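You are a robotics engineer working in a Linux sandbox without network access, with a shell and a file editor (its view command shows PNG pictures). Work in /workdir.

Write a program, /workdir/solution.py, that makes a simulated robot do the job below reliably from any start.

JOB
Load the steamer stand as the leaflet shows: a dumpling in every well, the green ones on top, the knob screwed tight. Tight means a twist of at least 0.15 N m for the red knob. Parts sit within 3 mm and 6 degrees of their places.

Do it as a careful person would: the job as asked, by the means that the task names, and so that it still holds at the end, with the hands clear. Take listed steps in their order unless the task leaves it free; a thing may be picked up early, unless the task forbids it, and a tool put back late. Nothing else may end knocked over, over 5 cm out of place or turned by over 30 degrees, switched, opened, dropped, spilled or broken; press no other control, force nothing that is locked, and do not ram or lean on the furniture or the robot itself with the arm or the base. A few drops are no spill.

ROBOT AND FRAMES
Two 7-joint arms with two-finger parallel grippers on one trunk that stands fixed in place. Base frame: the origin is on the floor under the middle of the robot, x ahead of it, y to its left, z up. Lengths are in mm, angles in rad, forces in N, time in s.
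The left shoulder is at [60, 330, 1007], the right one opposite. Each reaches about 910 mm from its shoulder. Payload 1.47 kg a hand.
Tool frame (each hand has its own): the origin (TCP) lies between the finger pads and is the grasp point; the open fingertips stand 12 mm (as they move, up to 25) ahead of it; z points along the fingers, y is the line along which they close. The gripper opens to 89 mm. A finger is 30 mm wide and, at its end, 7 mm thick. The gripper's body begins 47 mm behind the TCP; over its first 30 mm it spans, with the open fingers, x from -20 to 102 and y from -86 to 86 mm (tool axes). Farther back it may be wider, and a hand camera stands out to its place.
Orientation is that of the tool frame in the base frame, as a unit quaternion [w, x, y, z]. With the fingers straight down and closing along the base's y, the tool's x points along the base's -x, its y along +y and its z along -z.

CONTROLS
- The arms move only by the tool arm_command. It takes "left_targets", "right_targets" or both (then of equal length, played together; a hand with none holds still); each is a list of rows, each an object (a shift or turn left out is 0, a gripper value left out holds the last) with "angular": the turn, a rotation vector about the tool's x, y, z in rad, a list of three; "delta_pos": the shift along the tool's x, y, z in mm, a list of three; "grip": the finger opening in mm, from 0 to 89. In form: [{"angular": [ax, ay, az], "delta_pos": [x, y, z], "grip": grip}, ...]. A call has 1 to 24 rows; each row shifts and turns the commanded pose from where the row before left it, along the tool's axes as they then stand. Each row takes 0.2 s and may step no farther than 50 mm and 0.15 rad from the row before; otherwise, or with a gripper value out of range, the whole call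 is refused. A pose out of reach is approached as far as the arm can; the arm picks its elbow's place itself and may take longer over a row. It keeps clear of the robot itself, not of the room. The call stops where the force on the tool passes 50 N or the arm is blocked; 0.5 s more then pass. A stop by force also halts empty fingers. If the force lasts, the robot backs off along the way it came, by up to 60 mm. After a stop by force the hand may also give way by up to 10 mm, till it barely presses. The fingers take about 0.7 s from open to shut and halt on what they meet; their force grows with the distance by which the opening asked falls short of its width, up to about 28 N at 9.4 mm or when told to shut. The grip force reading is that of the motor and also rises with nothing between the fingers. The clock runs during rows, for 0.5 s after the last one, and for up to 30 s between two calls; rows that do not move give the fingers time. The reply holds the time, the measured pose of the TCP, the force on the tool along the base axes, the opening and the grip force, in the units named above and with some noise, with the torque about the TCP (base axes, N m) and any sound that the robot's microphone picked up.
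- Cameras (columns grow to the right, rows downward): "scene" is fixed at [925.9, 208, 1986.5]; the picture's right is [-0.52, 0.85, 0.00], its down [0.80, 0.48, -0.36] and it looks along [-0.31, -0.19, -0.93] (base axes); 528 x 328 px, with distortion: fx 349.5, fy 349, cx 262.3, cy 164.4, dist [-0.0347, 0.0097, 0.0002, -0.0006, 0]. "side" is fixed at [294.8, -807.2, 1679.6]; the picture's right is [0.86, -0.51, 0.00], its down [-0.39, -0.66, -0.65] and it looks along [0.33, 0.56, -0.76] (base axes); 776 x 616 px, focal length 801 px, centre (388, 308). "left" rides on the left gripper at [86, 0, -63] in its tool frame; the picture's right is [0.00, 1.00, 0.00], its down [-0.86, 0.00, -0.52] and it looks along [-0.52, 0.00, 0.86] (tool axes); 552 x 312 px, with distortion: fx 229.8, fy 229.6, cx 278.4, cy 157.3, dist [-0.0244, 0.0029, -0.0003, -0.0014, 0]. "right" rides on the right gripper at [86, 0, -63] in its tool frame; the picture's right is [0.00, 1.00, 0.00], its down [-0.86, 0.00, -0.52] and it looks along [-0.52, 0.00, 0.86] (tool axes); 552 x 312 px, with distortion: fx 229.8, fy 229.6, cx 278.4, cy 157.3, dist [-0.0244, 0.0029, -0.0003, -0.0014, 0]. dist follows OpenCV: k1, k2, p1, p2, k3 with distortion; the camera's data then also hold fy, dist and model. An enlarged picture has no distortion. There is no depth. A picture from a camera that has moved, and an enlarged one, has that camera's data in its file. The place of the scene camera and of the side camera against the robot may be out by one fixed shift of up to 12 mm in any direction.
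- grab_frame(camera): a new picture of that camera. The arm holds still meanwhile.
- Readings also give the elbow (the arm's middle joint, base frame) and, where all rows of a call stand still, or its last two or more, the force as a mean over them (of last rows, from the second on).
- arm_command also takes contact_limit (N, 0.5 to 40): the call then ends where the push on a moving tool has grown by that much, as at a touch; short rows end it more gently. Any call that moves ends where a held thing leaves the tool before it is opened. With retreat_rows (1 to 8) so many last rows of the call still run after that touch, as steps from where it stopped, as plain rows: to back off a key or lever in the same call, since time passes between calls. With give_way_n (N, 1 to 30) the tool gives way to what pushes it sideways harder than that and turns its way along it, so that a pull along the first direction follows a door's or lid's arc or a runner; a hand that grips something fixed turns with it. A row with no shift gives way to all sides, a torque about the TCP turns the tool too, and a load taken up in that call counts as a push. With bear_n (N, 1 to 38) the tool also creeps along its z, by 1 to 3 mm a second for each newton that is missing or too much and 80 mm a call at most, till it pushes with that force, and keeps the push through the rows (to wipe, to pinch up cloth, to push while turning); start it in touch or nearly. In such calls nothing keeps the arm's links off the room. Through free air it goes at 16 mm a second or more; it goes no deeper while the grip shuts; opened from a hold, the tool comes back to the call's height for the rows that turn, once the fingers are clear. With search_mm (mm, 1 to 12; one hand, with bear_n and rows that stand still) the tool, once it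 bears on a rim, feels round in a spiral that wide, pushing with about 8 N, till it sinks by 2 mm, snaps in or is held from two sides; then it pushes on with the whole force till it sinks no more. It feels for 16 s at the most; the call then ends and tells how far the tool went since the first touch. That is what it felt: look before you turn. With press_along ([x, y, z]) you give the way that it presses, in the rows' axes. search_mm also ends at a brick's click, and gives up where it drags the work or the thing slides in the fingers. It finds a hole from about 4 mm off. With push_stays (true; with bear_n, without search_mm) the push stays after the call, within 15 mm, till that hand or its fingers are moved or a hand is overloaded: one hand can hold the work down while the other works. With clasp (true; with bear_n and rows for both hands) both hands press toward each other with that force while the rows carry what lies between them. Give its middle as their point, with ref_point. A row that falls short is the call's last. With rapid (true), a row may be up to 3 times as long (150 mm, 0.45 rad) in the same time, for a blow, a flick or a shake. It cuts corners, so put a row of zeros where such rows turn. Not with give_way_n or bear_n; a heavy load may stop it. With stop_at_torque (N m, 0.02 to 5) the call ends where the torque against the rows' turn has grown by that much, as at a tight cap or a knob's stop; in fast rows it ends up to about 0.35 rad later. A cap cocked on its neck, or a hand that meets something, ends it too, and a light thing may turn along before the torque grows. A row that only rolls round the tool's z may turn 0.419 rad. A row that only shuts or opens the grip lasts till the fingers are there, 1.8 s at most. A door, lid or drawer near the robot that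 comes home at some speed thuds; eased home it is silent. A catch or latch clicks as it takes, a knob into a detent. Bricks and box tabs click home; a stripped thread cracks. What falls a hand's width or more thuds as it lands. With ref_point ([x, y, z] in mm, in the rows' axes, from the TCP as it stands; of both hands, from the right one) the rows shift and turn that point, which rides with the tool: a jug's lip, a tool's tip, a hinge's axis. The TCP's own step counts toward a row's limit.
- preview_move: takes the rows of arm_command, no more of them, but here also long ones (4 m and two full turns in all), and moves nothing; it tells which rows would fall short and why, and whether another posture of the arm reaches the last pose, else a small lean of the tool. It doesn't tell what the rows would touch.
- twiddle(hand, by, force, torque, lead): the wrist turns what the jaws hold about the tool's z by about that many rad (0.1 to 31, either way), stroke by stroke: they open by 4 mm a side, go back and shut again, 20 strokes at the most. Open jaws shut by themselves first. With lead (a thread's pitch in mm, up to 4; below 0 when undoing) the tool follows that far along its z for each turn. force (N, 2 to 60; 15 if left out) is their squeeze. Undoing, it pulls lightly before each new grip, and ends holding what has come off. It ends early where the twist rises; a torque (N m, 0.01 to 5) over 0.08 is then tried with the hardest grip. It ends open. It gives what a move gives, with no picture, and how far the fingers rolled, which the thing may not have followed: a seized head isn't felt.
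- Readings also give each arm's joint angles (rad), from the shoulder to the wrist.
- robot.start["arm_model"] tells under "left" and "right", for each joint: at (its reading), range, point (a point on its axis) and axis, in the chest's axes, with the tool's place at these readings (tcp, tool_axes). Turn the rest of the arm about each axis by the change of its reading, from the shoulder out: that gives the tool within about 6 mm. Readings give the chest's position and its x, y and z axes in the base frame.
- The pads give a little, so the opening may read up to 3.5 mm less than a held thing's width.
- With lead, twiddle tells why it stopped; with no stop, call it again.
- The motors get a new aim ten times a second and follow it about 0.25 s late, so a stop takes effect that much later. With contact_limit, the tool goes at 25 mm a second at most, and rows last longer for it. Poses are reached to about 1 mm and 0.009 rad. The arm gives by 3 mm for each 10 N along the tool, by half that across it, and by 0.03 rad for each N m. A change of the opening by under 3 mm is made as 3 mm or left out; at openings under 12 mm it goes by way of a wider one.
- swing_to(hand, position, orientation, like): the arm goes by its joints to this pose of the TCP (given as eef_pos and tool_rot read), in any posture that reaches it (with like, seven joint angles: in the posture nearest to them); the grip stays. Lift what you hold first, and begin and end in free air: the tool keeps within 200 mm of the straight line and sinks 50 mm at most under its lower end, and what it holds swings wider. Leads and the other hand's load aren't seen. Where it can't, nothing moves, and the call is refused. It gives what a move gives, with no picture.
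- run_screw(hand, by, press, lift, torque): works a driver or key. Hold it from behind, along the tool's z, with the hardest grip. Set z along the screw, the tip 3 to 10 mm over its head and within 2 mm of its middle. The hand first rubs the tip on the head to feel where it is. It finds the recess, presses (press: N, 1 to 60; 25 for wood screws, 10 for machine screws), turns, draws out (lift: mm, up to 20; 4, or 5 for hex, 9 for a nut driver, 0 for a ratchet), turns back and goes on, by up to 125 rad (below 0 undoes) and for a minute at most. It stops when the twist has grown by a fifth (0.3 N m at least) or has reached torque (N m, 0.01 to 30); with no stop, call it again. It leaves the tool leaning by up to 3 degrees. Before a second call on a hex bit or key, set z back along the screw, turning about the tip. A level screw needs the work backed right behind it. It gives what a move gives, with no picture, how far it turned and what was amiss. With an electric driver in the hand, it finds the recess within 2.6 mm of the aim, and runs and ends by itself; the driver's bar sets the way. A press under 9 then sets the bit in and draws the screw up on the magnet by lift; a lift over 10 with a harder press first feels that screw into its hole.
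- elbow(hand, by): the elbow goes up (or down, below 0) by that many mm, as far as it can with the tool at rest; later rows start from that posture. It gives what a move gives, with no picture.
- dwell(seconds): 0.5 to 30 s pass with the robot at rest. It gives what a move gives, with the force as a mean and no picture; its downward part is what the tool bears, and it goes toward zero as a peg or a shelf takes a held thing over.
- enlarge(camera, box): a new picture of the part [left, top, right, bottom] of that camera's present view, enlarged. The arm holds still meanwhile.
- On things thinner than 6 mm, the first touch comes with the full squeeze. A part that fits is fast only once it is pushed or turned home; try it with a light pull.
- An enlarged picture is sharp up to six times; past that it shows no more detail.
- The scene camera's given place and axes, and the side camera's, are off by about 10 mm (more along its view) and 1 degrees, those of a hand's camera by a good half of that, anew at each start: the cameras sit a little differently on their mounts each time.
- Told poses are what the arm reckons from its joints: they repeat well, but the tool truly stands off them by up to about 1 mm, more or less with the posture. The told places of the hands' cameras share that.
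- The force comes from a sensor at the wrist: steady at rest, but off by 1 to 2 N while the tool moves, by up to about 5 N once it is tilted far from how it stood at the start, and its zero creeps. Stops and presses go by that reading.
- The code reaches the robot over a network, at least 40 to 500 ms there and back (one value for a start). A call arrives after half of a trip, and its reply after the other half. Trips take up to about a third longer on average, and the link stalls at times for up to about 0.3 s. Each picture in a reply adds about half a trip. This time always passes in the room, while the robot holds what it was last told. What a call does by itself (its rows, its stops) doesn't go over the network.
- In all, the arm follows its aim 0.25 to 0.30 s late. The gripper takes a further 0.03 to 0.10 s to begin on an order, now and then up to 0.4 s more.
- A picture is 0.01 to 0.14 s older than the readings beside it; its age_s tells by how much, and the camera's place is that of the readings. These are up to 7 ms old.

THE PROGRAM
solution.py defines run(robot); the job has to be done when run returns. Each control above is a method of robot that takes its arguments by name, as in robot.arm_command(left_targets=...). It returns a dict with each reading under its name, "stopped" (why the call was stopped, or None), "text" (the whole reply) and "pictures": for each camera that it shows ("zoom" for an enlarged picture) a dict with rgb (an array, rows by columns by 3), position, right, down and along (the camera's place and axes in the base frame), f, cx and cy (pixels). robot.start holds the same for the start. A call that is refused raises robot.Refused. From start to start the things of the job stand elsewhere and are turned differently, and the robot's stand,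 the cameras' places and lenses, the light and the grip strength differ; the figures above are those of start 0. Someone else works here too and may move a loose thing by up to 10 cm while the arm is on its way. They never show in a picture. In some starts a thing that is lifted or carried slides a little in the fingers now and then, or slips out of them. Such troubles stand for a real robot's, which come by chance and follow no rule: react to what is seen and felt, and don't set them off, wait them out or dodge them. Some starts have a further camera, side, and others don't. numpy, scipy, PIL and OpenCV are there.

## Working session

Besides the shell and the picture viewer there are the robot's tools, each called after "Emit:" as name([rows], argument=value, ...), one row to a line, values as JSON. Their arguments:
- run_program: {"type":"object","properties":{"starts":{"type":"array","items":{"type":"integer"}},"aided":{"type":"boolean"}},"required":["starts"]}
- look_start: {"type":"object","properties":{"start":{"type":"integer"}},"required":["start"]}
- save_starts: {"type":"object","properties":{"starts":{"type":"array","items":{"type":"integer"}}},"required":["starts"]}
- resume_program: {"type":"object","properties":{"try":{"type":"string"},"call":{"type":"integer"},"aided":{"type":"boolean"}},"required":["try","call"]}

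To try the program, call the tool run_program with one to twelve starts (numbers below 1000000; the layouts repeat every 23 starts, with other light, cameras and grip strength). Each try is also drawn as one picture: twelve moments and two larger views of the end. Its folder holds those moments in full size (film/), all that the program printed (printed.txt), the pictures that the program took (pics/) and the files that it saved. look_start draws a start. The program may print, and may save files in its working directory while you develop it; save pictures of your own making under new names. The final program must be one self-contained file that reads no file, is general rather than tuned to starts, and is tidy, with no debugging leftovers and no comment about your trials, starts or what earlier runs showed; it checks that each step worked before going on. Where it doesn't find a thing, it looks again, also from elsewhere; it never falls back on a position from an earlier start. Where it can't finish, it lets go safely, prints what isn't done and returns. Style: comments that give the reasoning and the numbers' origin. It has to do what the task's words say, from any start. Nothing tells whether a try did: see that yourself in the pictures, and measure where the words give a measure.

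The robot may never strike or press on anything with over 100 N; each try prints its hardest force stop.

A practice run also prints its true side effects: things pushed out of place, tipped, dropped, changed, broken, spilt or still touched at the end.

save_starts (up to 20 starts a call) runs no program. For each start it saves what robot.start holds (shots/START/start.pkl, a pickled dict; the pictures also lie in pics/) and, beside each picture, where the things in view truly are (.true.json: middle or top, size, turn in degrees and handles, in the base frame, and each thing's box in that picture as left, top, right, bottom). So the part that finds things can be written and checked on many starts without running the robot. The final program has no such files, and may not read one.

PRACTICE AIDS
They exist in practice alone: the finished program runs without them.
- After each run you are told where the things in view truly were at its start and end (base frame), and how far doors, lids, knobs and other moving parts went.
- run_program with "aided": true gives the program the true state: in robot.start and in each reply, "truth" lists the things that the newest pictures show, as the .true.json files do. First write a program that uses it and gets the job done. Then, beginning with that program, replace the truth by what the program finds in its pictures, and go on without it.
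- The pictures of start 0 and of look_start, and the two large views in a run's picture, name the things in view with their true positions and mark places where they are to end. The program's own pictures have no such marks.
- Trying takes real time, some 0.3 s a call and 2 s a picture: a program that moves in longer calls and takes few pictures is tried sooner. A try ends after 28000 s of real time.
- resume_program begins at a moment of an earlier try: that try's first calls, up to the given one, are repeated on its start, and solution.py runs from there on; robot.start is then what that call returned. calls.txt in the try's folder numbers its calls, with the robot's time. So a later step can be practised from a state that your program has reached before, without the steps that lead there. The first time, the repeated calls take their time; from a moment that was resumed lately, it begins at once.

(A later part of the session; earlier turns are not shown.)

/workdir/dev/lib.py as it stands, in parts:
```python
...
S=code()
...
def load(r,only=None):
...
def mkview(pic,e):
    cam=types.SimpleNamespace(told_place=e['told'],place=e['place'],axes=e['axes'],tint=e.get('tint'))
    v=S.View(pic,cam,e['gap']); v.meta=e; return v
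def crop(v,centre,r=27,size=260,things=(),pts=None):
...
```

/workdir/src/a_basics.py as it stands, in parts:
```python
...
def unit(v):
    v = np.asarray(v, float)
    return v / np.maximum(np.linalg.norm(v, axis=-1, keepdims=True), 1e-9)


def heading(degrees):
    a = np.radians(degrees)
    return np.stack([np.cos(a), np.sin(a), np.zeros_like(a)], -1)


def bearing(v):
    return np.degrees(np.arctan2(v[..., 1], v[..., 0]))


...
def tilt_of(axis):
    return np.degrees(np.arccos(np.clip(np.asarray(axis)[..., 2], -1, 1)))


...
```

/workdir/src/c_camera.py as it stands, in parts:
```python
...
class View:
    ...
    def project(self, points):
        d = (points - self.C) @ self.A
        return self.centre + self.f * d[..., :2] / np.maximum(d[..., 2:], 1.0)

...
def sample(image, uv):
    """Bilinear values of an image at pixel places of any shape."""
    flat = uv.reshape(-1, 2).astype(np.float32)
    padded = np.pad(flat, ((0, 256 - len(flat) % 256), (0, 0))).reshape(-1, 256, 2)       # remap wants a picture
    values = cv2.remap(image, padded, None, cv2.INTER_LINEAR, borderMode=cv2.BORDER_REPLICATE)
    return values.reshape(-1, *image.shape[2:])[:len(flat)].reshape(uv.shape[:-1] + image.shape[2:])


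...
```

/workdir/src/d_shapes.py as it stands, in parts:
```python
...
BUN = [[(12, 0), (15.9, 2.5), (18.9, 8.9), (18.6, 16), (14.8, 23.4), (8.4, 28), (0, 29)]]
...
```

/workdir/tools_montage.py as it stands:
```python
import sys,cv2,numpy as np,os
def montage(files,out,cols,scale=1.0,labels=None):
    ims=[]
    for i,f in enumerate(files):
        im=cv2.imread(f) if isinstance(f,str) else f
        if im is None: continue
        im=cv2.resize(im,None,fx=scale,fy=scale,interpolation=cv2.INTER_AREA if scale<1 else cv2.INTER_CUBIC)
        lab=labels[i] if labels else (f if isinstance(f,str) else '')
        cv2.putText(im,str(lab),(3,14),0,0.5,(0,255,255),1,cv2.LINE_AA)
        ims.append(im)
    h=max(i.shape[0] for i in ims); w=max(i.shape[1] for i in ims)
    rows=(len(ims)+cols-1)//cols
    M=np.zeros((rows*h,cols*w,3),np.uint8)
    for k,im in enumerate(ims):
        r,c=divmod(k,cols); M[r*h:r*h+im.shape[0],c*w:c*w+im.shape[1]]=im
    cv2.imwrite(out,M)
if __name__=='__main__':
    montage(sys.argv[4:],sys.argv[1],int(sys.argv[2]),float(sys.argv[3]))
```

```bash
cd /workdir && ls runs | tail -22 | tr '\n' ' '; for r in 023 024 025; do for d in runs/$r*; do echo == $d; head -c 2600 $d/printed.txt; done; done
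```

```text
020_start0 020_start6 021_start1 021_start18 021_start4 022_start11 022_start17 022_start20 023_start11 023_start17 023_start34 023_start57 024_start11 025_start11 026_start17 026_start34 027_start17 027_start20 027_start22 028_start17 028_start20 028_start22 == runs/023_start11
   !! right stopped in row 1 (right hand): the held thing left the tool; the commanded pose is now the measured one [] [ 679.1 -201.1  807.2] [ 0.1  0.1 -0.4]
35.5 (1.3, 33.2, 18.0) (36.4, 0.6) (36.4, 1.1) (36.4, 1.6) (36.4, 0.9) a part slipped out of the fingers
35 (1.2, 35.2, 0.0) (35.2, 0.1) (35.2, 0.1) (35.2, 0.1) (35.2, 0.0) ('up', 35.2, 0.1) (35.2, 0.1) z 783.0
34.5 (1.3, 35.2, 2.4) (35.2, 1.9) (35.2, 1.8) (35.2, 1.9) (35.2, 1.8) ('up', 35.2, 1.8) (35.2, 2.0) z 807.0
   !! right stopped in row 1 (right hand): the held thing left the tool; the commanded pose is now the measured one [] [ 676.1 -267.8  809.1] [ 0.1  0.  -0.3]
34 (1.3, 31.6, 19.4) (34.8, 1.8) (34.8, 1.8) (34.8, 1.8) (34.8, 1.7) a part slipped out of the fingers
   !! right stopped in row 1 (right hand): the held thing left the tool; the commanded pose is now the measured one [] [ 511.9 -443.4  801.8] [0.2 0.  0. ]
33.5 (1.3, 31.6, 19.4) (34.8, 1.8) (34.8, 1.8) (34.8, 1.8) (34.8, 1.7) a part slipped out of the fingers
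33 (1.3, 30.8, 19.1) (34.0, 2.8) (34.0, 1.9) (34.0, 1.9) (34.0, 2.4) ('up', 34.0, 2.2) (34.0, 2.5) z 808.0
real 180
== runs/023_start17
35.5 (1.0, 36.4, 1.1) (36.4, 0.6) (36.4, 0.8) (36.4, 1.5) (36.4, 0.9) ('up', 36.0, 0.6) (36.0, 1.0) z 808.0
35 (1.0, 36.0, 2.2) (35.5, 1.7) (35.5, 1.9) (35.5, 2.1) (35.5, 1.6) ('up', 35.5, 1.5) (35.5, 1.8) z 807.0
34.5 (1.0, 35.5, 2.2) (35.5, 2.2) (35.5, 1.8) (35.5, 2.1) (35.5, 1.2) ('up', 35.5, 1.7) (35.5, 2.0) z 808.0
34 (1.1, 35.2, 1.7) (35.2, 2.4) (35.2, 2.0) (35.2, 1.7) (35.2, 1.6) ('up', 35.2, 2.1) (35.2, 2.2) z 809.0
33.5 (1.0, 34.9, 3.1) (34.9, 3.0) (34.9, 3.1) (34.9, 2.9) (34.9, 2.6) ('up', 34.9, 2.5) (34.9, 2.6) z 808.0
33 (1.0, 34.3, 3.0) (34.3, 2.6) (34.3, 2.0) (34.3, 2.5) (34.3, 2.2) ('up', 34.3, 2.3) (34.3, 2.2) z 808.0
real 217
== runs/023_start34
35.5 (1.9, 36.0, 1.6) (36.0, 1.1) (36.0, 1.6) (36.0, 0.9) (36.0, 1.3) ('up', 36.0, 1.0) (36.0, 0.7) z 808.0
35 (1.1, 35.5, 2.1) (35.5, 1.7) (35.5, 1.1) (35.5, 1.3) (35.5, 1.5) ('up', 35.5, 0.9) (35.5, 1.1) z 808.0
34.5 (1.1, 35.2, 2.2) (35.2, 1.4) (35.2, 1.7) (35.2, 1.1) (35.2, 1.4) ('up', 35.2, 1.4) (35.2, 1.3) z 808.0
34 (1.1, 34.8, 2.1) (34.8, 1.9) (34.8, 1.9) (34.8, 1.3) (34.8, 1.5) ('up', 34.8, 1.7) (34.8, 1.5) z 808.0
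33.5 (1.2, 34.5, 2.2) (34.5, 2.2) (34.5, 1.9) (34.5, 1.7) (34.5, 2.0) ('up', 34.5, 1.9) (34.5, 1.5) z 809.0
33 (1.2, 34.5, 2.6) (34.5, 2.3) (34.5, 1.9) (34.5, 1.7) (34.5, 1.8) ('up', 34.5, 1.9) (34.5, 2.4) z 808.0
real 243
== runs/023_start57
35.5 (1.2, 35.3, 0.0) (35.3, 0.0) (35.3, 0.0) (35.3, 0.1) (35.3, 0.1) ('up', 35.3, 0.0) (35.3, 0.1) z 783.0
35 (1.7, 35.6, 1.2) (36.0, 1.4) (36.0, 1.6) (36.0, 1.2) (36.0, 1.3) ('up', 35.6, 1.2) (35.6, 1.9) z 808.0
34.5 (1.2, 35.6, 1.7) (35.6, 1.2) (35.6, 2.3) (35.6, 1.8) (35.6, 1.7) ('up', 35.6, 1.4) (35.6, 2.3) z 808.0
34 (2.1, 35.3, 2.2) (35.3, 2.1) (35.3, 2.3) (35.3, 2.3) (35.3, 2.6) ('up', 35.3, 2.1) (35.3, 1.6) z 807.0
33.5 (1.2, 34.7, 2.1) (34.7, 2.3) (34.7, 2.7) (34.7, 2.6) (34.7, 2.6) ('up', 34.7, 2.0) (34.7, 2.3) z 808.0
33 (1.2, 34.7, 2.1) (34.4, 3.2) (34.4, 2.3) (34.4, 2.3) (34.4, 3.1) ('up', 34.4, 3.0) (34.4, 2.4) z 808.0
real 235
== runs/024_start11
   !! right stopped in row 1 (right hand): the held thing left the tool; the commanded pose is now the measured one [] [ 675.6 -267.2  801.1] [-0.2  0.2 -0.1]
Traceback (most recent call last):
  File "solution.py", line 1735, in run
    Job(robot).work()
    ~~~~~~~~~~~~~~~^^
  File "solution.py", line 1749, in work
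    for ask in asks: a.grip(ask); out.append((ask,a.gap,a.squeeze))
                     ~~~~~~^^^^^
  File "solution.py", line 291, in grip
    self.send([{"grip": self.opening}])
    ~~~~~~~~~^^^^^^^^^^^^^^^^^^^^^^^^^^
  File "solution.py", line 226, in send
    raise Slipped("a part slipped out of the fingers")
<run_path>.Slipped: a part slipped out of the fingers
real 28
== runs/025_start11
   !! right stopped in row 1 (right hand): the held thing left the tool; the commanded pose is now the measured one [] [ 679.3 -201.4  802.2] [ 0.1 -0.2  0. ]
(34.3, 35.6, 3.4) (35.2, 1.5) ('up', 35.2, 1.8) z 808.0
(39.5, 39.6, 0.0) (34.3, 34.4, 2.7) (34.4, 2.7) ('up', 34.4, 2.8) z 808.0
   !! right stopped in row 1 (right hand): the held thing left the tool; the commanded pose is now the measured one [] [ 680.5 -200.4  802.3] [-0.3 -0.1  0.1]
(42, 41.6, 0.0) (38, 38.0, 0.2) (34.3, 31.2, 0.0) (35.2, 1.7) ('up', 35.2, 2.3) z 808.0
(34.3, 34.4, 2.8) (34.4, 2.3) ('up', 34.4, 2.5) z 808.0
(34.3, 35.2, 1.9) (35.2, 1.8) ('up', 35.2, 2.2) z 808.0
(39.5, 39.6, 0.1) (34.3, 34.4, 3.1) (34.4, 2.3) ('up', 34.4, 3.1) z 809.0
(42, 41.6, 0.0) (38, 38.0, 1.0) (34.3, 34.0, 3.5) (34.0, 3.3) ('up', 34.0, 3.7) z 808.0
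(34.3, 35.2, 2.2) (35.2, 1.9) ('up', 35.2, 2.1) z 809.0
(34.3, 35.2, 2.5) (35.2, 2.6) ('up', 34.8, 1.8) z 809.0
   !! right stopped in row 1 (right hand): the held thing left the tool; the commanded pose is now the measured one [] [ 537.4 -201.2  800.6] [ 0.1 -0.2 -0.1]
(39.5, 39.6, 0.1) (34.3, 36.9, 0.0) (34.8, 1.5) ('up', 34.8, 1.5) z 809.0
(42, 42.4, 0.1) (38, 38.4, 0.0) (34.3, 34.4, 2.3) (34.4, 2.1) ('up', 34.4, 1.8) z 808.0
(34.3, 34.8, 1.9) (34.8, 1.3) ('up', 34.8, 1.6) z 808.0
   !! right stopped in row 1 (right hand): the held thing left the tool; the commanded pose is now the measured one [] [ 676.3 -267.4  800.8] [ 0.  -0.1  0.2]
(34.3, 35.2, 2.7) (35.2, 2.2) ('up', 35.2, 1.8) z 809.0
   !! right stopped in row 1 (right hand): the held thing left the tool; the commanded pose is now the measured one [] [ 675.7 -269.1  801.9] [ 0.  -0.2  0.3]
(39.5, 39.6, 0.0) (34.3, 35.2, 2.9) (34.8, 1.7) ('up', 34.8, 1.5) z 808.0
   !! right stopped in row 1 (right hand): the held thing left the tool; the commanded pose is now the measured one [] [ 675.8 -269.4  801.5] [-0.1 -0.2  0.3]
(42, 41.6, 0.1) (38, 37.6, 0.1) (34.3, 35.2, 3.5) (34.8, 1.8) ('up', 34.8, 2.2) z 808.0
   !! right stopped in row 1 (right hand): the held thing left the tool; the commanded pose is now the measured one [] [ 677.2 -269.   801.5] [ 0.  -0.2  0.2]
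(34.3, 35.6, 1.5) (34.4, 5.0) ('up', 35.2, 1.5) z 808.0
(34.3, 35.2, 1.7) (35.2, 1.5) ('up', 34.8, 1.8) z 808.0
   !! right stopped in row 1 (right hand): the held thing left the tool; the commanded pose is now the measured one [] [ 511.9 -442.8  801.9] [ 0.2 -0.2  0. ]
(39.5, 39.6, 0.2) (34.3, 35.2, 0.2) (35.2, 1.5) ('up', 35.2, 0.3) z 808.0
(42, 42.0, 0.0) (38, 38.0, 0.1) (34.3, 34.4, 1.3) (34.4, 1.1) ('up', 34.4, 1.3) z 808.0
(34.3, 34.0, 2
```

```bash
cd /workdir && cat > dev/pol.py <<'EOF'
from lib import *
N=120; TH=np.arange(N)*2*np.pi/N; RR=np.arange(10,25,0.1)
def basis(v,c):
    s=S.unit(c-v.C); u=S.unit(v.A[:,0]-(v.A[:,0]@s)*s); return s,u,np.cross(s,u)
def polar(v,c):
    s,u,w=basis(v,c); dirs=np.cos(TH)[:,None]*u+np.sin(TH)[:,None]*w
    uv=v.project(c+RR[None,:,None]*dirs[:,None])
    raw=np.log(v.picture['rgb'].astype(np.float32)+4); r,g,b=np.moveaxis(raw,-1,0); tone=cv2.GaussianBlur(np.dstack([2*(r-g),2*(b-g),g]),(0,0),0.7)
    side=np.cross(s,dirs)
    T=sum(S.sample(tone,v.project(c+RR[None,:,None]*dirs[:,None]+k*side[:,None])) for k in(-.4,-.2,0,.2,.4))/5
    step=np.zeros(T.shape[:2]); step[:,2:-2]=np.linalg.norm(T[:,4:]-T[:,:-4],axis=-1)
    return step,uv,dirs
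def contour(step):
    E=step/(step+0.1); E=E-0.5*np.pad(np.maximum.accumulate(E*(RR>12),1),((0,0),(8,0)))[:,:-8]
    E=np.vstack([E,E,E]); cost=E[0].copy(); back=[]
    ks=np.arange(-6,7)
    for e in E[1:]:
        c=np.stack([np.roll(cost,k)-0.012*k*k for k in ks]); a=c.argmax(0); back.append(ks[a]); cost=c.max(0)+e
    i=cost.argmax(); path=[i]
    for b in back[::-1]: i=(i-b[i])%len(RR); path.append(i)
    return np.array(path[::-1][N:2*N])
if __name__=='__main__':
    D=pickle.load(open('tmp/insp.pkl','rb')); ims=[];lab=[]
    for i in [3,8,10,13,14,15,16,17,18,19,20,21,22,24,30]:
        d=D[i]
        for pic,e in d['views']:
            v=mkview(pic,e); c=np.array(d['true']['centre']) if d['true'] else d['fit']['centre']
            step,uv,dirs=polar(v,c); p=contour(step); r=RR[p]; P=np.c_[np.cos(TH),np.sin(TH)]*r[:,None]
            W=[np.ptp(P@[np.cos(a),np.sin(a)]) for a in np.radians(np.arange(0,180,10))]
            ims.append(crop(v,c,pts=[(uv[np.arange(N),p],(0,255,255))])); lab.append(f"{i} w{W[0]:.1f} h{W[9]:.1f} max{max(W):.1f}")
    montage(ims,'tmp/m1.png',6,1,lab)
EOF
python3 dev/pol.py
```

```text
(no output)
```

View /workdir/tmp/m1.png

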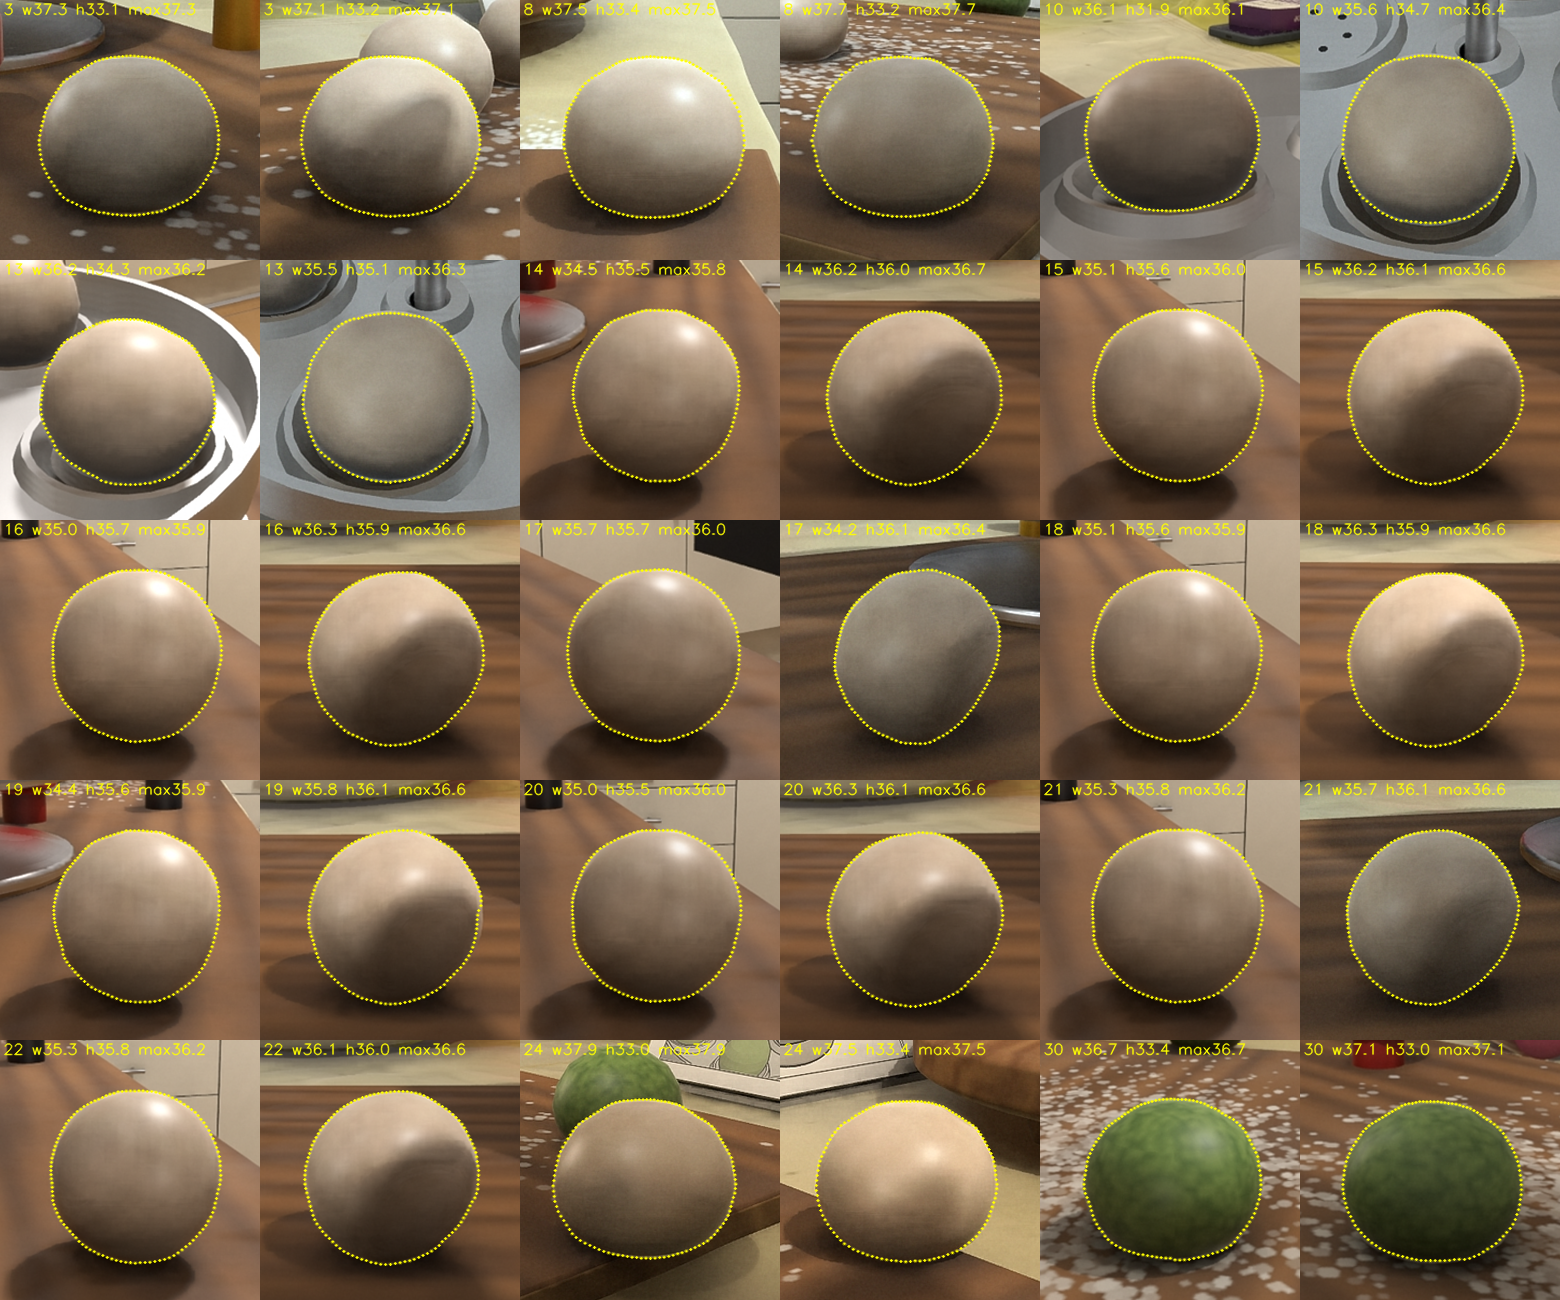

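```bash
cd /workdir && cat > dev/i3.py <<'EOF'
from pol import *
D=pickle.load(open('tmp/insp.pkl','rb'))
for i,d in enumerate(D):
    if 14<i<24: continue
    o=[]
    for pic,e in d['views']:
        v=mkview(pic,e); c=np.array(d['true']['centre']) if d['true'] else d['fit']['centre']
        step,uv,dirs=polar(v,c); p=contour(step); r=RR[p]; P=np.c_[np.cos(TH),np.sin(TH)]*r[:,None]
        W=[np.ptp(P@[np.cos(a),np.sin(a)]) for a in np.radians(np.arange(0,180,10))]
        o.append(f"slant{S.tilt_of(S.unit(v.C-c)):.0f} w{W[0]:.1f} h{W[9]:.1f} max{max(W):.1f}")
    print(i,d['run'],c.round(),o)
EOF
python3 dev/i3.py
```

```text
0 020_start6 [ 725. -223.  784.] ['slant45 w37.7 h36.8 max37.7', 'slant45 w38.3 h36.4 max38.3']
1 020_start6 [ 729. -384.  779.] ['slant44 w38.5 h37.3 max38.7', 'slant44 w38.7 h36.8 max38.9']
2 020_start6 [ 712. -346.  783.] ['slant45 w36.5 h35.6 max36.5', 'slant44 w36.9 h35.6 max37.2']
3 022_start11 [ 614. -178.  783.] ['slant72 w37.3 h33.1 max37.3', 'slant72 w37.1 h33.2 max37.1']
4 022_start11 [ 658. -214.  783.] ['slant62 w38.3 h34.5 max38.3', 'slant44 w37.3 h36.6 max37.3']
5 022_start11 [ 654. -216.  783.] ['slant74 w37.1 h32.6 max37.1', 'slant62 w37.3 h34.4 max37.3']
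6 022_start11 [ 678. -267.  783.] ['slant71 w36.7 h33.5 max36.7', 'slant71 w37.2 h33.2 max37.3']
7 022_start11 [ 540. -270.  783.] ['slant73 w36.3 h33.2 max36.4', 'slant73 w38.4 h32.9 max38.4']
8 022_start11 [ 514. -441.  783.] ['slant72 w37.5 h33.4 max37.5', 'slant72 w37.7 h33.2 max37.7']
9 022_start11 [ 614. -179.  783.] ['slant72 w37.2 h32.8 max37.2', 'slant72 w35.9 h33.0 max36.4']
10 022_start11 [598.  19. 867.] ['slant72 w36.1 h31.9 max36.1', 'slant45 w35.6 h34.7 max36.4']
11 022_start11 [ 609. -342.  783.] ['slant72 w37.8 h33.2 max37.8', 'slant44 w37.2 h36.4 max37.2']
12 022_start11 [ 536. -202.  783.] ['slant72 w36.6 h33.5 max36.6', 'slant73 w36.5 h32.6 max36.7']
13 022_start11 [594.  19. 867.] ['slant61 w36.2 h34.3 max36.2', 'slant44 w35.5 h35.1 max36.3']
14 022_start11 [540. 112. 787.] ['slant73 w34.5 h35.5 max35.8', 'slant73 w36.2 h36.0 max36.7']
24 028_start17 [ 636. -466.  783.] ['slant72 w37.9 h33.0 max37.9', 'slant72 w37.5 h33.4 max37.5']
25 028_start20 [ 456. -367.  783.] ['slant72 w37.2 h33.1 max37.2', 'slant62 w38.0 h34.6 max38.0']
26 028_start20 [ 556. -167.  783.] ['slant70 w37.5 h33.8 max37.5', 'slant72 w37.6 h32.8 max37.6']
27 028_start20 [ 557. -383.  777.] ['slant71 w37.3 h36.6 max37.6', 'slant71 w37.7 h33.2 max38.3']
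28 028_start20 [481. -37. 781.] ['slant71 w37.5 h33.3 max37.5', 'slant71 w38.4 h33.3 max38.4']
29 028_start20 [ 484. -133.  783.] ['slant72 w37.4 h32.1 max37.4', 'slant72 w37.3 h32.6 max37.3']
30 028_start22 [ 565. -275.  783.] ['slant70 w36.7 h33.4 max36.7', 'slant71 w37.1 h33.0 max37.1']
31 028_start22 [ 606. -467.  783.] ['slant72 w36.7 h32.8 max36.8', 'slant71 w37.6 h32.4 max37.6']
32 028_start22 [532. 125. 783.] ['slant69 w37.5 h33.5 max37.5', 'slant72 w37.2 h32.4 max37.2']
```

```bash
cd /workdir && for d in runs/02[0128]*; do f=$d/dbg.txt; [ -f $f ] || f=$d/printed.txt; echo -n "$d: "; awk '/^[0-9]+ /{k=$2} /^  grip/{printf "%s:%s/%s ", substr(k,1,1),$2,$3}' $f; echo; done
```

```text
runs/020_start0: s:20.0/27.8 p:6.4/27.9 w:34.4/3.1 w:33.9/3.2 w:33.9/2.6 w:33.9/2.9 l:18.4/27.8 p:6.4/27.7 w:34.4/3.1 w:34.4/2.9 
runs/020_start6: s:18.7/27.8 p:6.4/28.0 w:34.3/2.6 w:34.3/2.9 w:34.3/3.3 w:34.3/2.7 l:19.6/28.0 l:18.5/27.8 l:19.1/28.0 p:6.4/27.9 w:34.3/1.9 w:34.1/2.0 w:34.1/2.6 w:33.7/2.7 
runs/021_start1: 
runs/021_start18: 
runs/021_start4: 
runs/022_start11: s:20.0/27.9 s:0.0/23.3 s:19.6/28.1 p:6.4/27.6 w:31.2/21.7 w:33.5/8.7 w:34.4/3.4 w:31.2/21.6 w:32.8/15.3 w:38.0/0.0 w:33.2/9.1 w:30.0/18.9 w:30.0/18.9 w:32.5/13.6 w:33.5/3.6 w:30.4/19.0 w:34.0/2.7 l:18.4/27.8 p:6.4/27.2 w:33.5/3.3 w:33.2/3.0 w:34.0/4.5 w:30.8/19.5 w:32.8/8.7 w:33.5/1.5 w:33.5/3.1 
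runs/022_start17: s:19.6/22.9 
runs/022_start20: s:19.4/27.9 
runs/028_start17: s:19.6/22.4 p:6.5/22.6 p:6.5/22.9 p:6.5/22.7 w:35.2/3.1 w:35.2/3.1 w:35.2/2.6 w:35.2/3.1 l:19.2/23.1 p:6.5/22.5 p:6.5/22.6 w:35.2/2.7 w:35.2/3.1 w:35.2/2.7 w:35.2/3.0 l:20.1/23.1 p:6.5/22.7 g:35.5/2.4 g:35.2/2.3 g:35.2/2.7 g:35.2/2.1 s:19.6/22.9 k:31.6/22.5 k:31.6/22.9 
runs/028_start20: s:19.4/27.6 p:6.5/27.6 w:35.3/2.6 w:35.0/4.6 w:34.6/3.2 w:35.0/3.0 l:18.2/28.2 p:6.5/27.9 w:35.3/2.1 w:35.3/2.0 w:35.0/2.0 w:35.0/3.1 l:20.1/28.4 p:6.5/27.5 g:35.3/2.9 g:32.3/20.8 g:35.3/2.1 g:35.3/2.3 g:36.1/2.8 g:35.0/2.4 s:19.8/28.0 k:31.5/27.8 k:31.5/27.7 
runs/028_start22: s:19.1/19.9 p:6.5/19.8 w:35.6/3.0 w:35.3/2.2 w:35.3/2.6 w:35.3/2.7 l:18.4/19.6 p:6.5/20.0 w:35.3/2.7 w:35.3/3.1 w:34.9/2.0 w:34.9/2.8 l:19.4/20.2 p:6.5/19.4 g:35.3/2.7 g:35.3/2.4 g:35.3/3.5 g:35.3/1.7 g:34.9/2.8 s:18.4/20.4 k:31.3/19.7 
```

```bash
cd /workdir && cat > dev/i4.py <<'EOF'
from pol import *
from scipy.optimize import least_squares
D=pickle.load(open('tmp/insp.pkl','rb'))
def planes(v,c):
    step,uv,dirs=polar(v,c); p=contour(step); P=RR[p][:,None]*dirs
    h=(dirs@P.T).max(1); s=S.unit(c-v.C); d=np.linalg.norm(c-v.C)
    n=S.unit(dirs-(h/d)[:,None]*s); return n,n@(v.C-c),s
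data=[]
for i in [3,4,6,7,8,11,24,25,26,28,29,30,31,32]:
    d=D[i]
    for pic,e in d['views']:
        v=mkview(pic,e); c=np.array(d['true']['centre']) if d['true'] else d['fit']['centre']; data.append((i,*planes(v,c)))
def H(prof,t): return (np.sqrt(1-t*t)[...,None]*prof[:,0]+t[...,None]*(prof[:,1]-14.5)).max(-1)
def res(prof):
    out=[]
    for i,n,h,s in data:
        e=h-H(prof,n[:,2]); A=np.vstack([n,0.6*s]); x=np.linalg.lstsq(A,np.r_[e,0],rcond=None)[0]; out.append(e-n@x)
    return np.array(out)
p0=np.array(S.BUN[0],float); print(res(p0).std(1).round(2))
def mk(x): return np.r_[[[x[0],0]],x[1:-1].reshape(-1,2),[[0,x[-1]]]]
x0=np.r_[p0[0,0],p0[1:-1].ravel(),29]
f=least_squares(lambda x:np.r_[res(mk(x)).ravel(),.05*(x-x0)],x0,loss='soft_l1',f_scale=.1); print(mk(f.x).round(2)); r=res(mk(f.x)); print(r.std(1).round(2))
t=np.concatenate([n[:,2] for _,n,_,_ in data]); r=r.ravel()
for a in np.arange(-1,1,.1): m=(t>a)&(t<a+.1); print(round(a,1),m.sum(),np.median(r[m]).round(2),r[m].std().round(2),end=' | ')
EOF
python3 dev/i4.py
```

```text
[0.21 0.21 0.17 0.2  0.31 0.25 0.3  0.17 0.18 0.23 0.17 0.19 0.13 0.21 0.19 0.14 0.23 0.17 0.2  0.16 0.18 0.22 0.25 0.21 0.22 0.2  0.16 0.18]
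[[14.35  0.  ]
 [17.43  4.32]
 [18.77 10.2 ]
 [17.7  16.57]
 [14.39 22.25]
 [ 7.91 26.63]
 [ 0.   28.46]]
[0.19 0.15 0.21 0.17 0.23 0.23 0.24 0.18 0.12 0.18 0.12 0.15 0.16 0.14 0.12 0.15 0.15 0.15 0.11 0.14 0.18 0.16 0.17 0.16 0.14 0.18 0.11 0.12]
-1.0 126 0.15 0.23 | -0.9 340 -0.03 0.18 | -0.8 192 -0.07 0.15 | -0.7 172 0.06 0.18 | -0.6 170 0.09 0.18 | -0.5 134 -0.05 0.16 | -0.4 139 -0.03 0.19 | -0.3 130 0.09 0.2 | -0.2 120 -0.02 0.18 | -0.1 118 -0.07 0.17 | -0.0 115 -0.01 0.17 | 0.1 120 0.11 0.16 | 0.2 115 -0.02 0.15 | 0.3 118 -0.06 0.14 | 0.4 135 0.05 0.15 | 0.5 152 0.05 0.13 | 0.6 160 -0.05 0.13 | 0.7 203 0.01 0.14 | 0.8 221 0.03 0.12 | 0.9 380 0.01 0.13 | 
```

```bash
cd /workdir && cat > dev/i5.py <<'EOF'
from pol import *
D=pickle.load(open('tmp/insp.pkl','rb'))
prof=np.array([(14, 0), (17.4, 4.7), (18.8, 10.6), (17.7, 17), (14.4, 22.6), (7.9, 27), (0, 29)])
k=np.arange(3000); z=1-2*k/2999; AX=S.heading(k*137.5078)*np.sqrt(1-z*z)[:,None]+S.UP*z[:,None]
ts=np.linspace(-1,1,801); HT=(np.sqrt(1-ts*ts)[:,None]*prof[:,0]+ts[:,None]*(prof[:,1]-14.5)).max(-1)
def planes(v,c):
    step,uv,dirs=polar(v,c); p=contour(step); P=RR[p][:,None]*dirs
    h=(dirs@P.T).max(1); s=S.unit(c-v.C); d=np.linalg.norm(c-v.C)
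    n=S.unit(dirs-(h/d)[:,None]*s); return n,n@(v.C-c),s
def costs(v,c):
    n,h,s=planes(v,c); e=h-np.interp(AX@n.T,ts,HT); w=np.ones_like(e)
    for it in range(4):
        A=np.einsum('ak,ki,kj->aij',w,n,n)+0.3*np.outer(s,s); x=np.linalg.solve(A,((w*e)@n)[...,None])[...,0]; r=e-x@n.T; w=1/(1+(r/.4)**2)**2
    return (r*r/(r*r+.16)).mean(1),x
for i,d in enumerate(D):
    c=np.array(d['true']['centre']) if d['true'] else d['fit']['centre']
    C=[costs(mkview(pic,e),c)[0] for pic,e in d['views']]; T=np.mean(C,0); b=T.argmin(); far=AX@AX[b]<np.cos(np.radians(40)); b2=np.where(far,T,9).argmin()
    f=lambda b:f"{S.tilt_of(AX[b]):.0f}/{S.bearing(AX[b]):.0f}:{T[b]:.2f}"
    print(i,d['run'][4:],'true',d['true'] and d['true']['tilt'],'best',f(b),'second',f(b2),'upright',T[0].round(2),[round(float(x[0]),2) for x in C],[round(S.tilt_of(S.unit(mkview(*p).C-c))) for p in d['views']])
EOF
time python3 dev/i5.py
```

```text
0 start6 true None best 180/-180:0.13 second 6/158:0.14 upright 0.16 [0.19, 0.13] [45, 45]
1 start6 true None best 164/-92:0.14 second 99/-39:0.16 upright 0.36 [0.38, 0.34] [44, 44]
2 start6 true None best 5/105:0.11 second 174/166:0.20 upright 0.12 [0.13, 0.11] [45, 44]
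3 start11 true 1 best 2/138:0.09 second 41/65:0.40 upright 0.12 [0.15, 0.09] [72, 72]
4 start11 true 0 best 7/-65:0.15 second 180/-180:0.25 upright 0.19 [0.22, 0.16] [62, 44]
5 start11 true 0 best 0/0:0.09 second 165/-40:0.36 upright 0.09 [0.08, 0.1] [74, 62]
6 start11 true 1 best 4/53:0.14 second 158/-42:0.39 upright 0.17 [0.16, 0.19] [71, 71]
7 start11 true 0 best 4/53:0.19 second 44/48:0.42 upright 0.2 [0.19, 0.22] [73, 73]
8 start11 true 0 best 0/0:0.10 second 44/-89:0.34 upright 0.1 [0.07, 0.13] [72, 72]
9 start11 true 1 best 2/138:0.18 second 44/68:0.39 upright 0.2 [0.12, 0.28] [72, 72]
10 start11 true 1 best 2/138:0.26 second 43/-162:0.41 upright 0.26 [0.24, 0.28] [72, 45]
11 start11 true 0 best 0/0:0.12 second 180/-180:0.26 upright 0.12 [0.09, 0.15] [72, 44]
12 start11 true 0 best 0/0:0.13 second 42/0:0.45 upright 0.13 [0.15, 0.12] [72, 73]
13 start11 true 1 best 19/116:0.23 second 119/40:0.36 upright 0.28 [0.28, 0.28] [61, 44]
14 start11 true 71 best 68/37:0.25 second 44/121:0.26 upright 0.61 [0.65, 0.57] [73, 73]
15 start11 true 71 best 70/33:0.22 second 48/111:0.26 upright 0.58 [0.59, 0.57] [72, 72]
16 start11 true 71 best 70/33:0.21 second 51/114:0.26 upright 0.59 [0.6, 0.57] [73, 73]
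17 start11 true 71 best 62/69:0.19 second 75/26:0.24 upright 0.63 [0.54, 0.72] [72, 73]
18 start11 true 71 best 70/33:0.22 second 51/114:0.26 upright 0.57 [0.58, 0.56] [72, 73]
19 start11 true 71 best 49/119:0.25 second 73/43:0.29 upright 0.63 [0.66, 0.6] [74, 75]
20 start11 true 71 best 70/33:0.21 second 51/114:0.27 upright 0.59 [0.6, 0.58] [74, 74]
21 start11 true 71 best 71/28:0.20 second 55/100:0.21 upright 0.61 [0.58, 0.64] [73, 72]
22 start11 true 71 best 68/37:0.21 second 51/114:0.25 upright 0.59 [0.59, 0.58] [73, 73]
23 start11 true 71 best 70/33:0.30 second 80/177:0.34 upright 0.59 [0.44, 0.73] [74, 74]
24 start17 true 0 best 4/53:0.11 second 170/-12:0.39 upright 0.11 [0.15, 0.07] [72, 72]
25 start20 true 0 best 0/0:0.11 second 168/-169:0.34 upright 0.11 [0.08, 0.14] [72, 62]
26 start20 true None best 0/0:0.11 second 44/16:0.38 upright 0.11 [0.09, 0.13] [70, 72]
27 start20 true None best 35/-90:0.20 second 129/104:0.39 upright 0.44 [0.36, 0.51] [71, 71]
28 start20 true None best 0/0:0.10 second 180/-180:0.36 upright 0.1 [0.06, 0.15] [71, 71]
29 start20 true None best 5/-32:0.13 second 167/1:0.42 upright 0.16 [0.19, 0.12] [72, 72]
30 start22 true 0 best 0/0:0.13 second 47/39:0.37 upright 0.13 [0.14, 0.13] [70, 71]
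31 start22 true None best 0/0:0.13 second 173/-24:0.43 upright 0.13 [0.11, 0.14] [72, 71]
32 start22 true 0 best 0/0:0.09 second 42/-12:0.40 upright 0.09 [0.08, 0.1] [69, 72]
real	0m8.966s
user	0m11.844s
sys	0m0.464s
```

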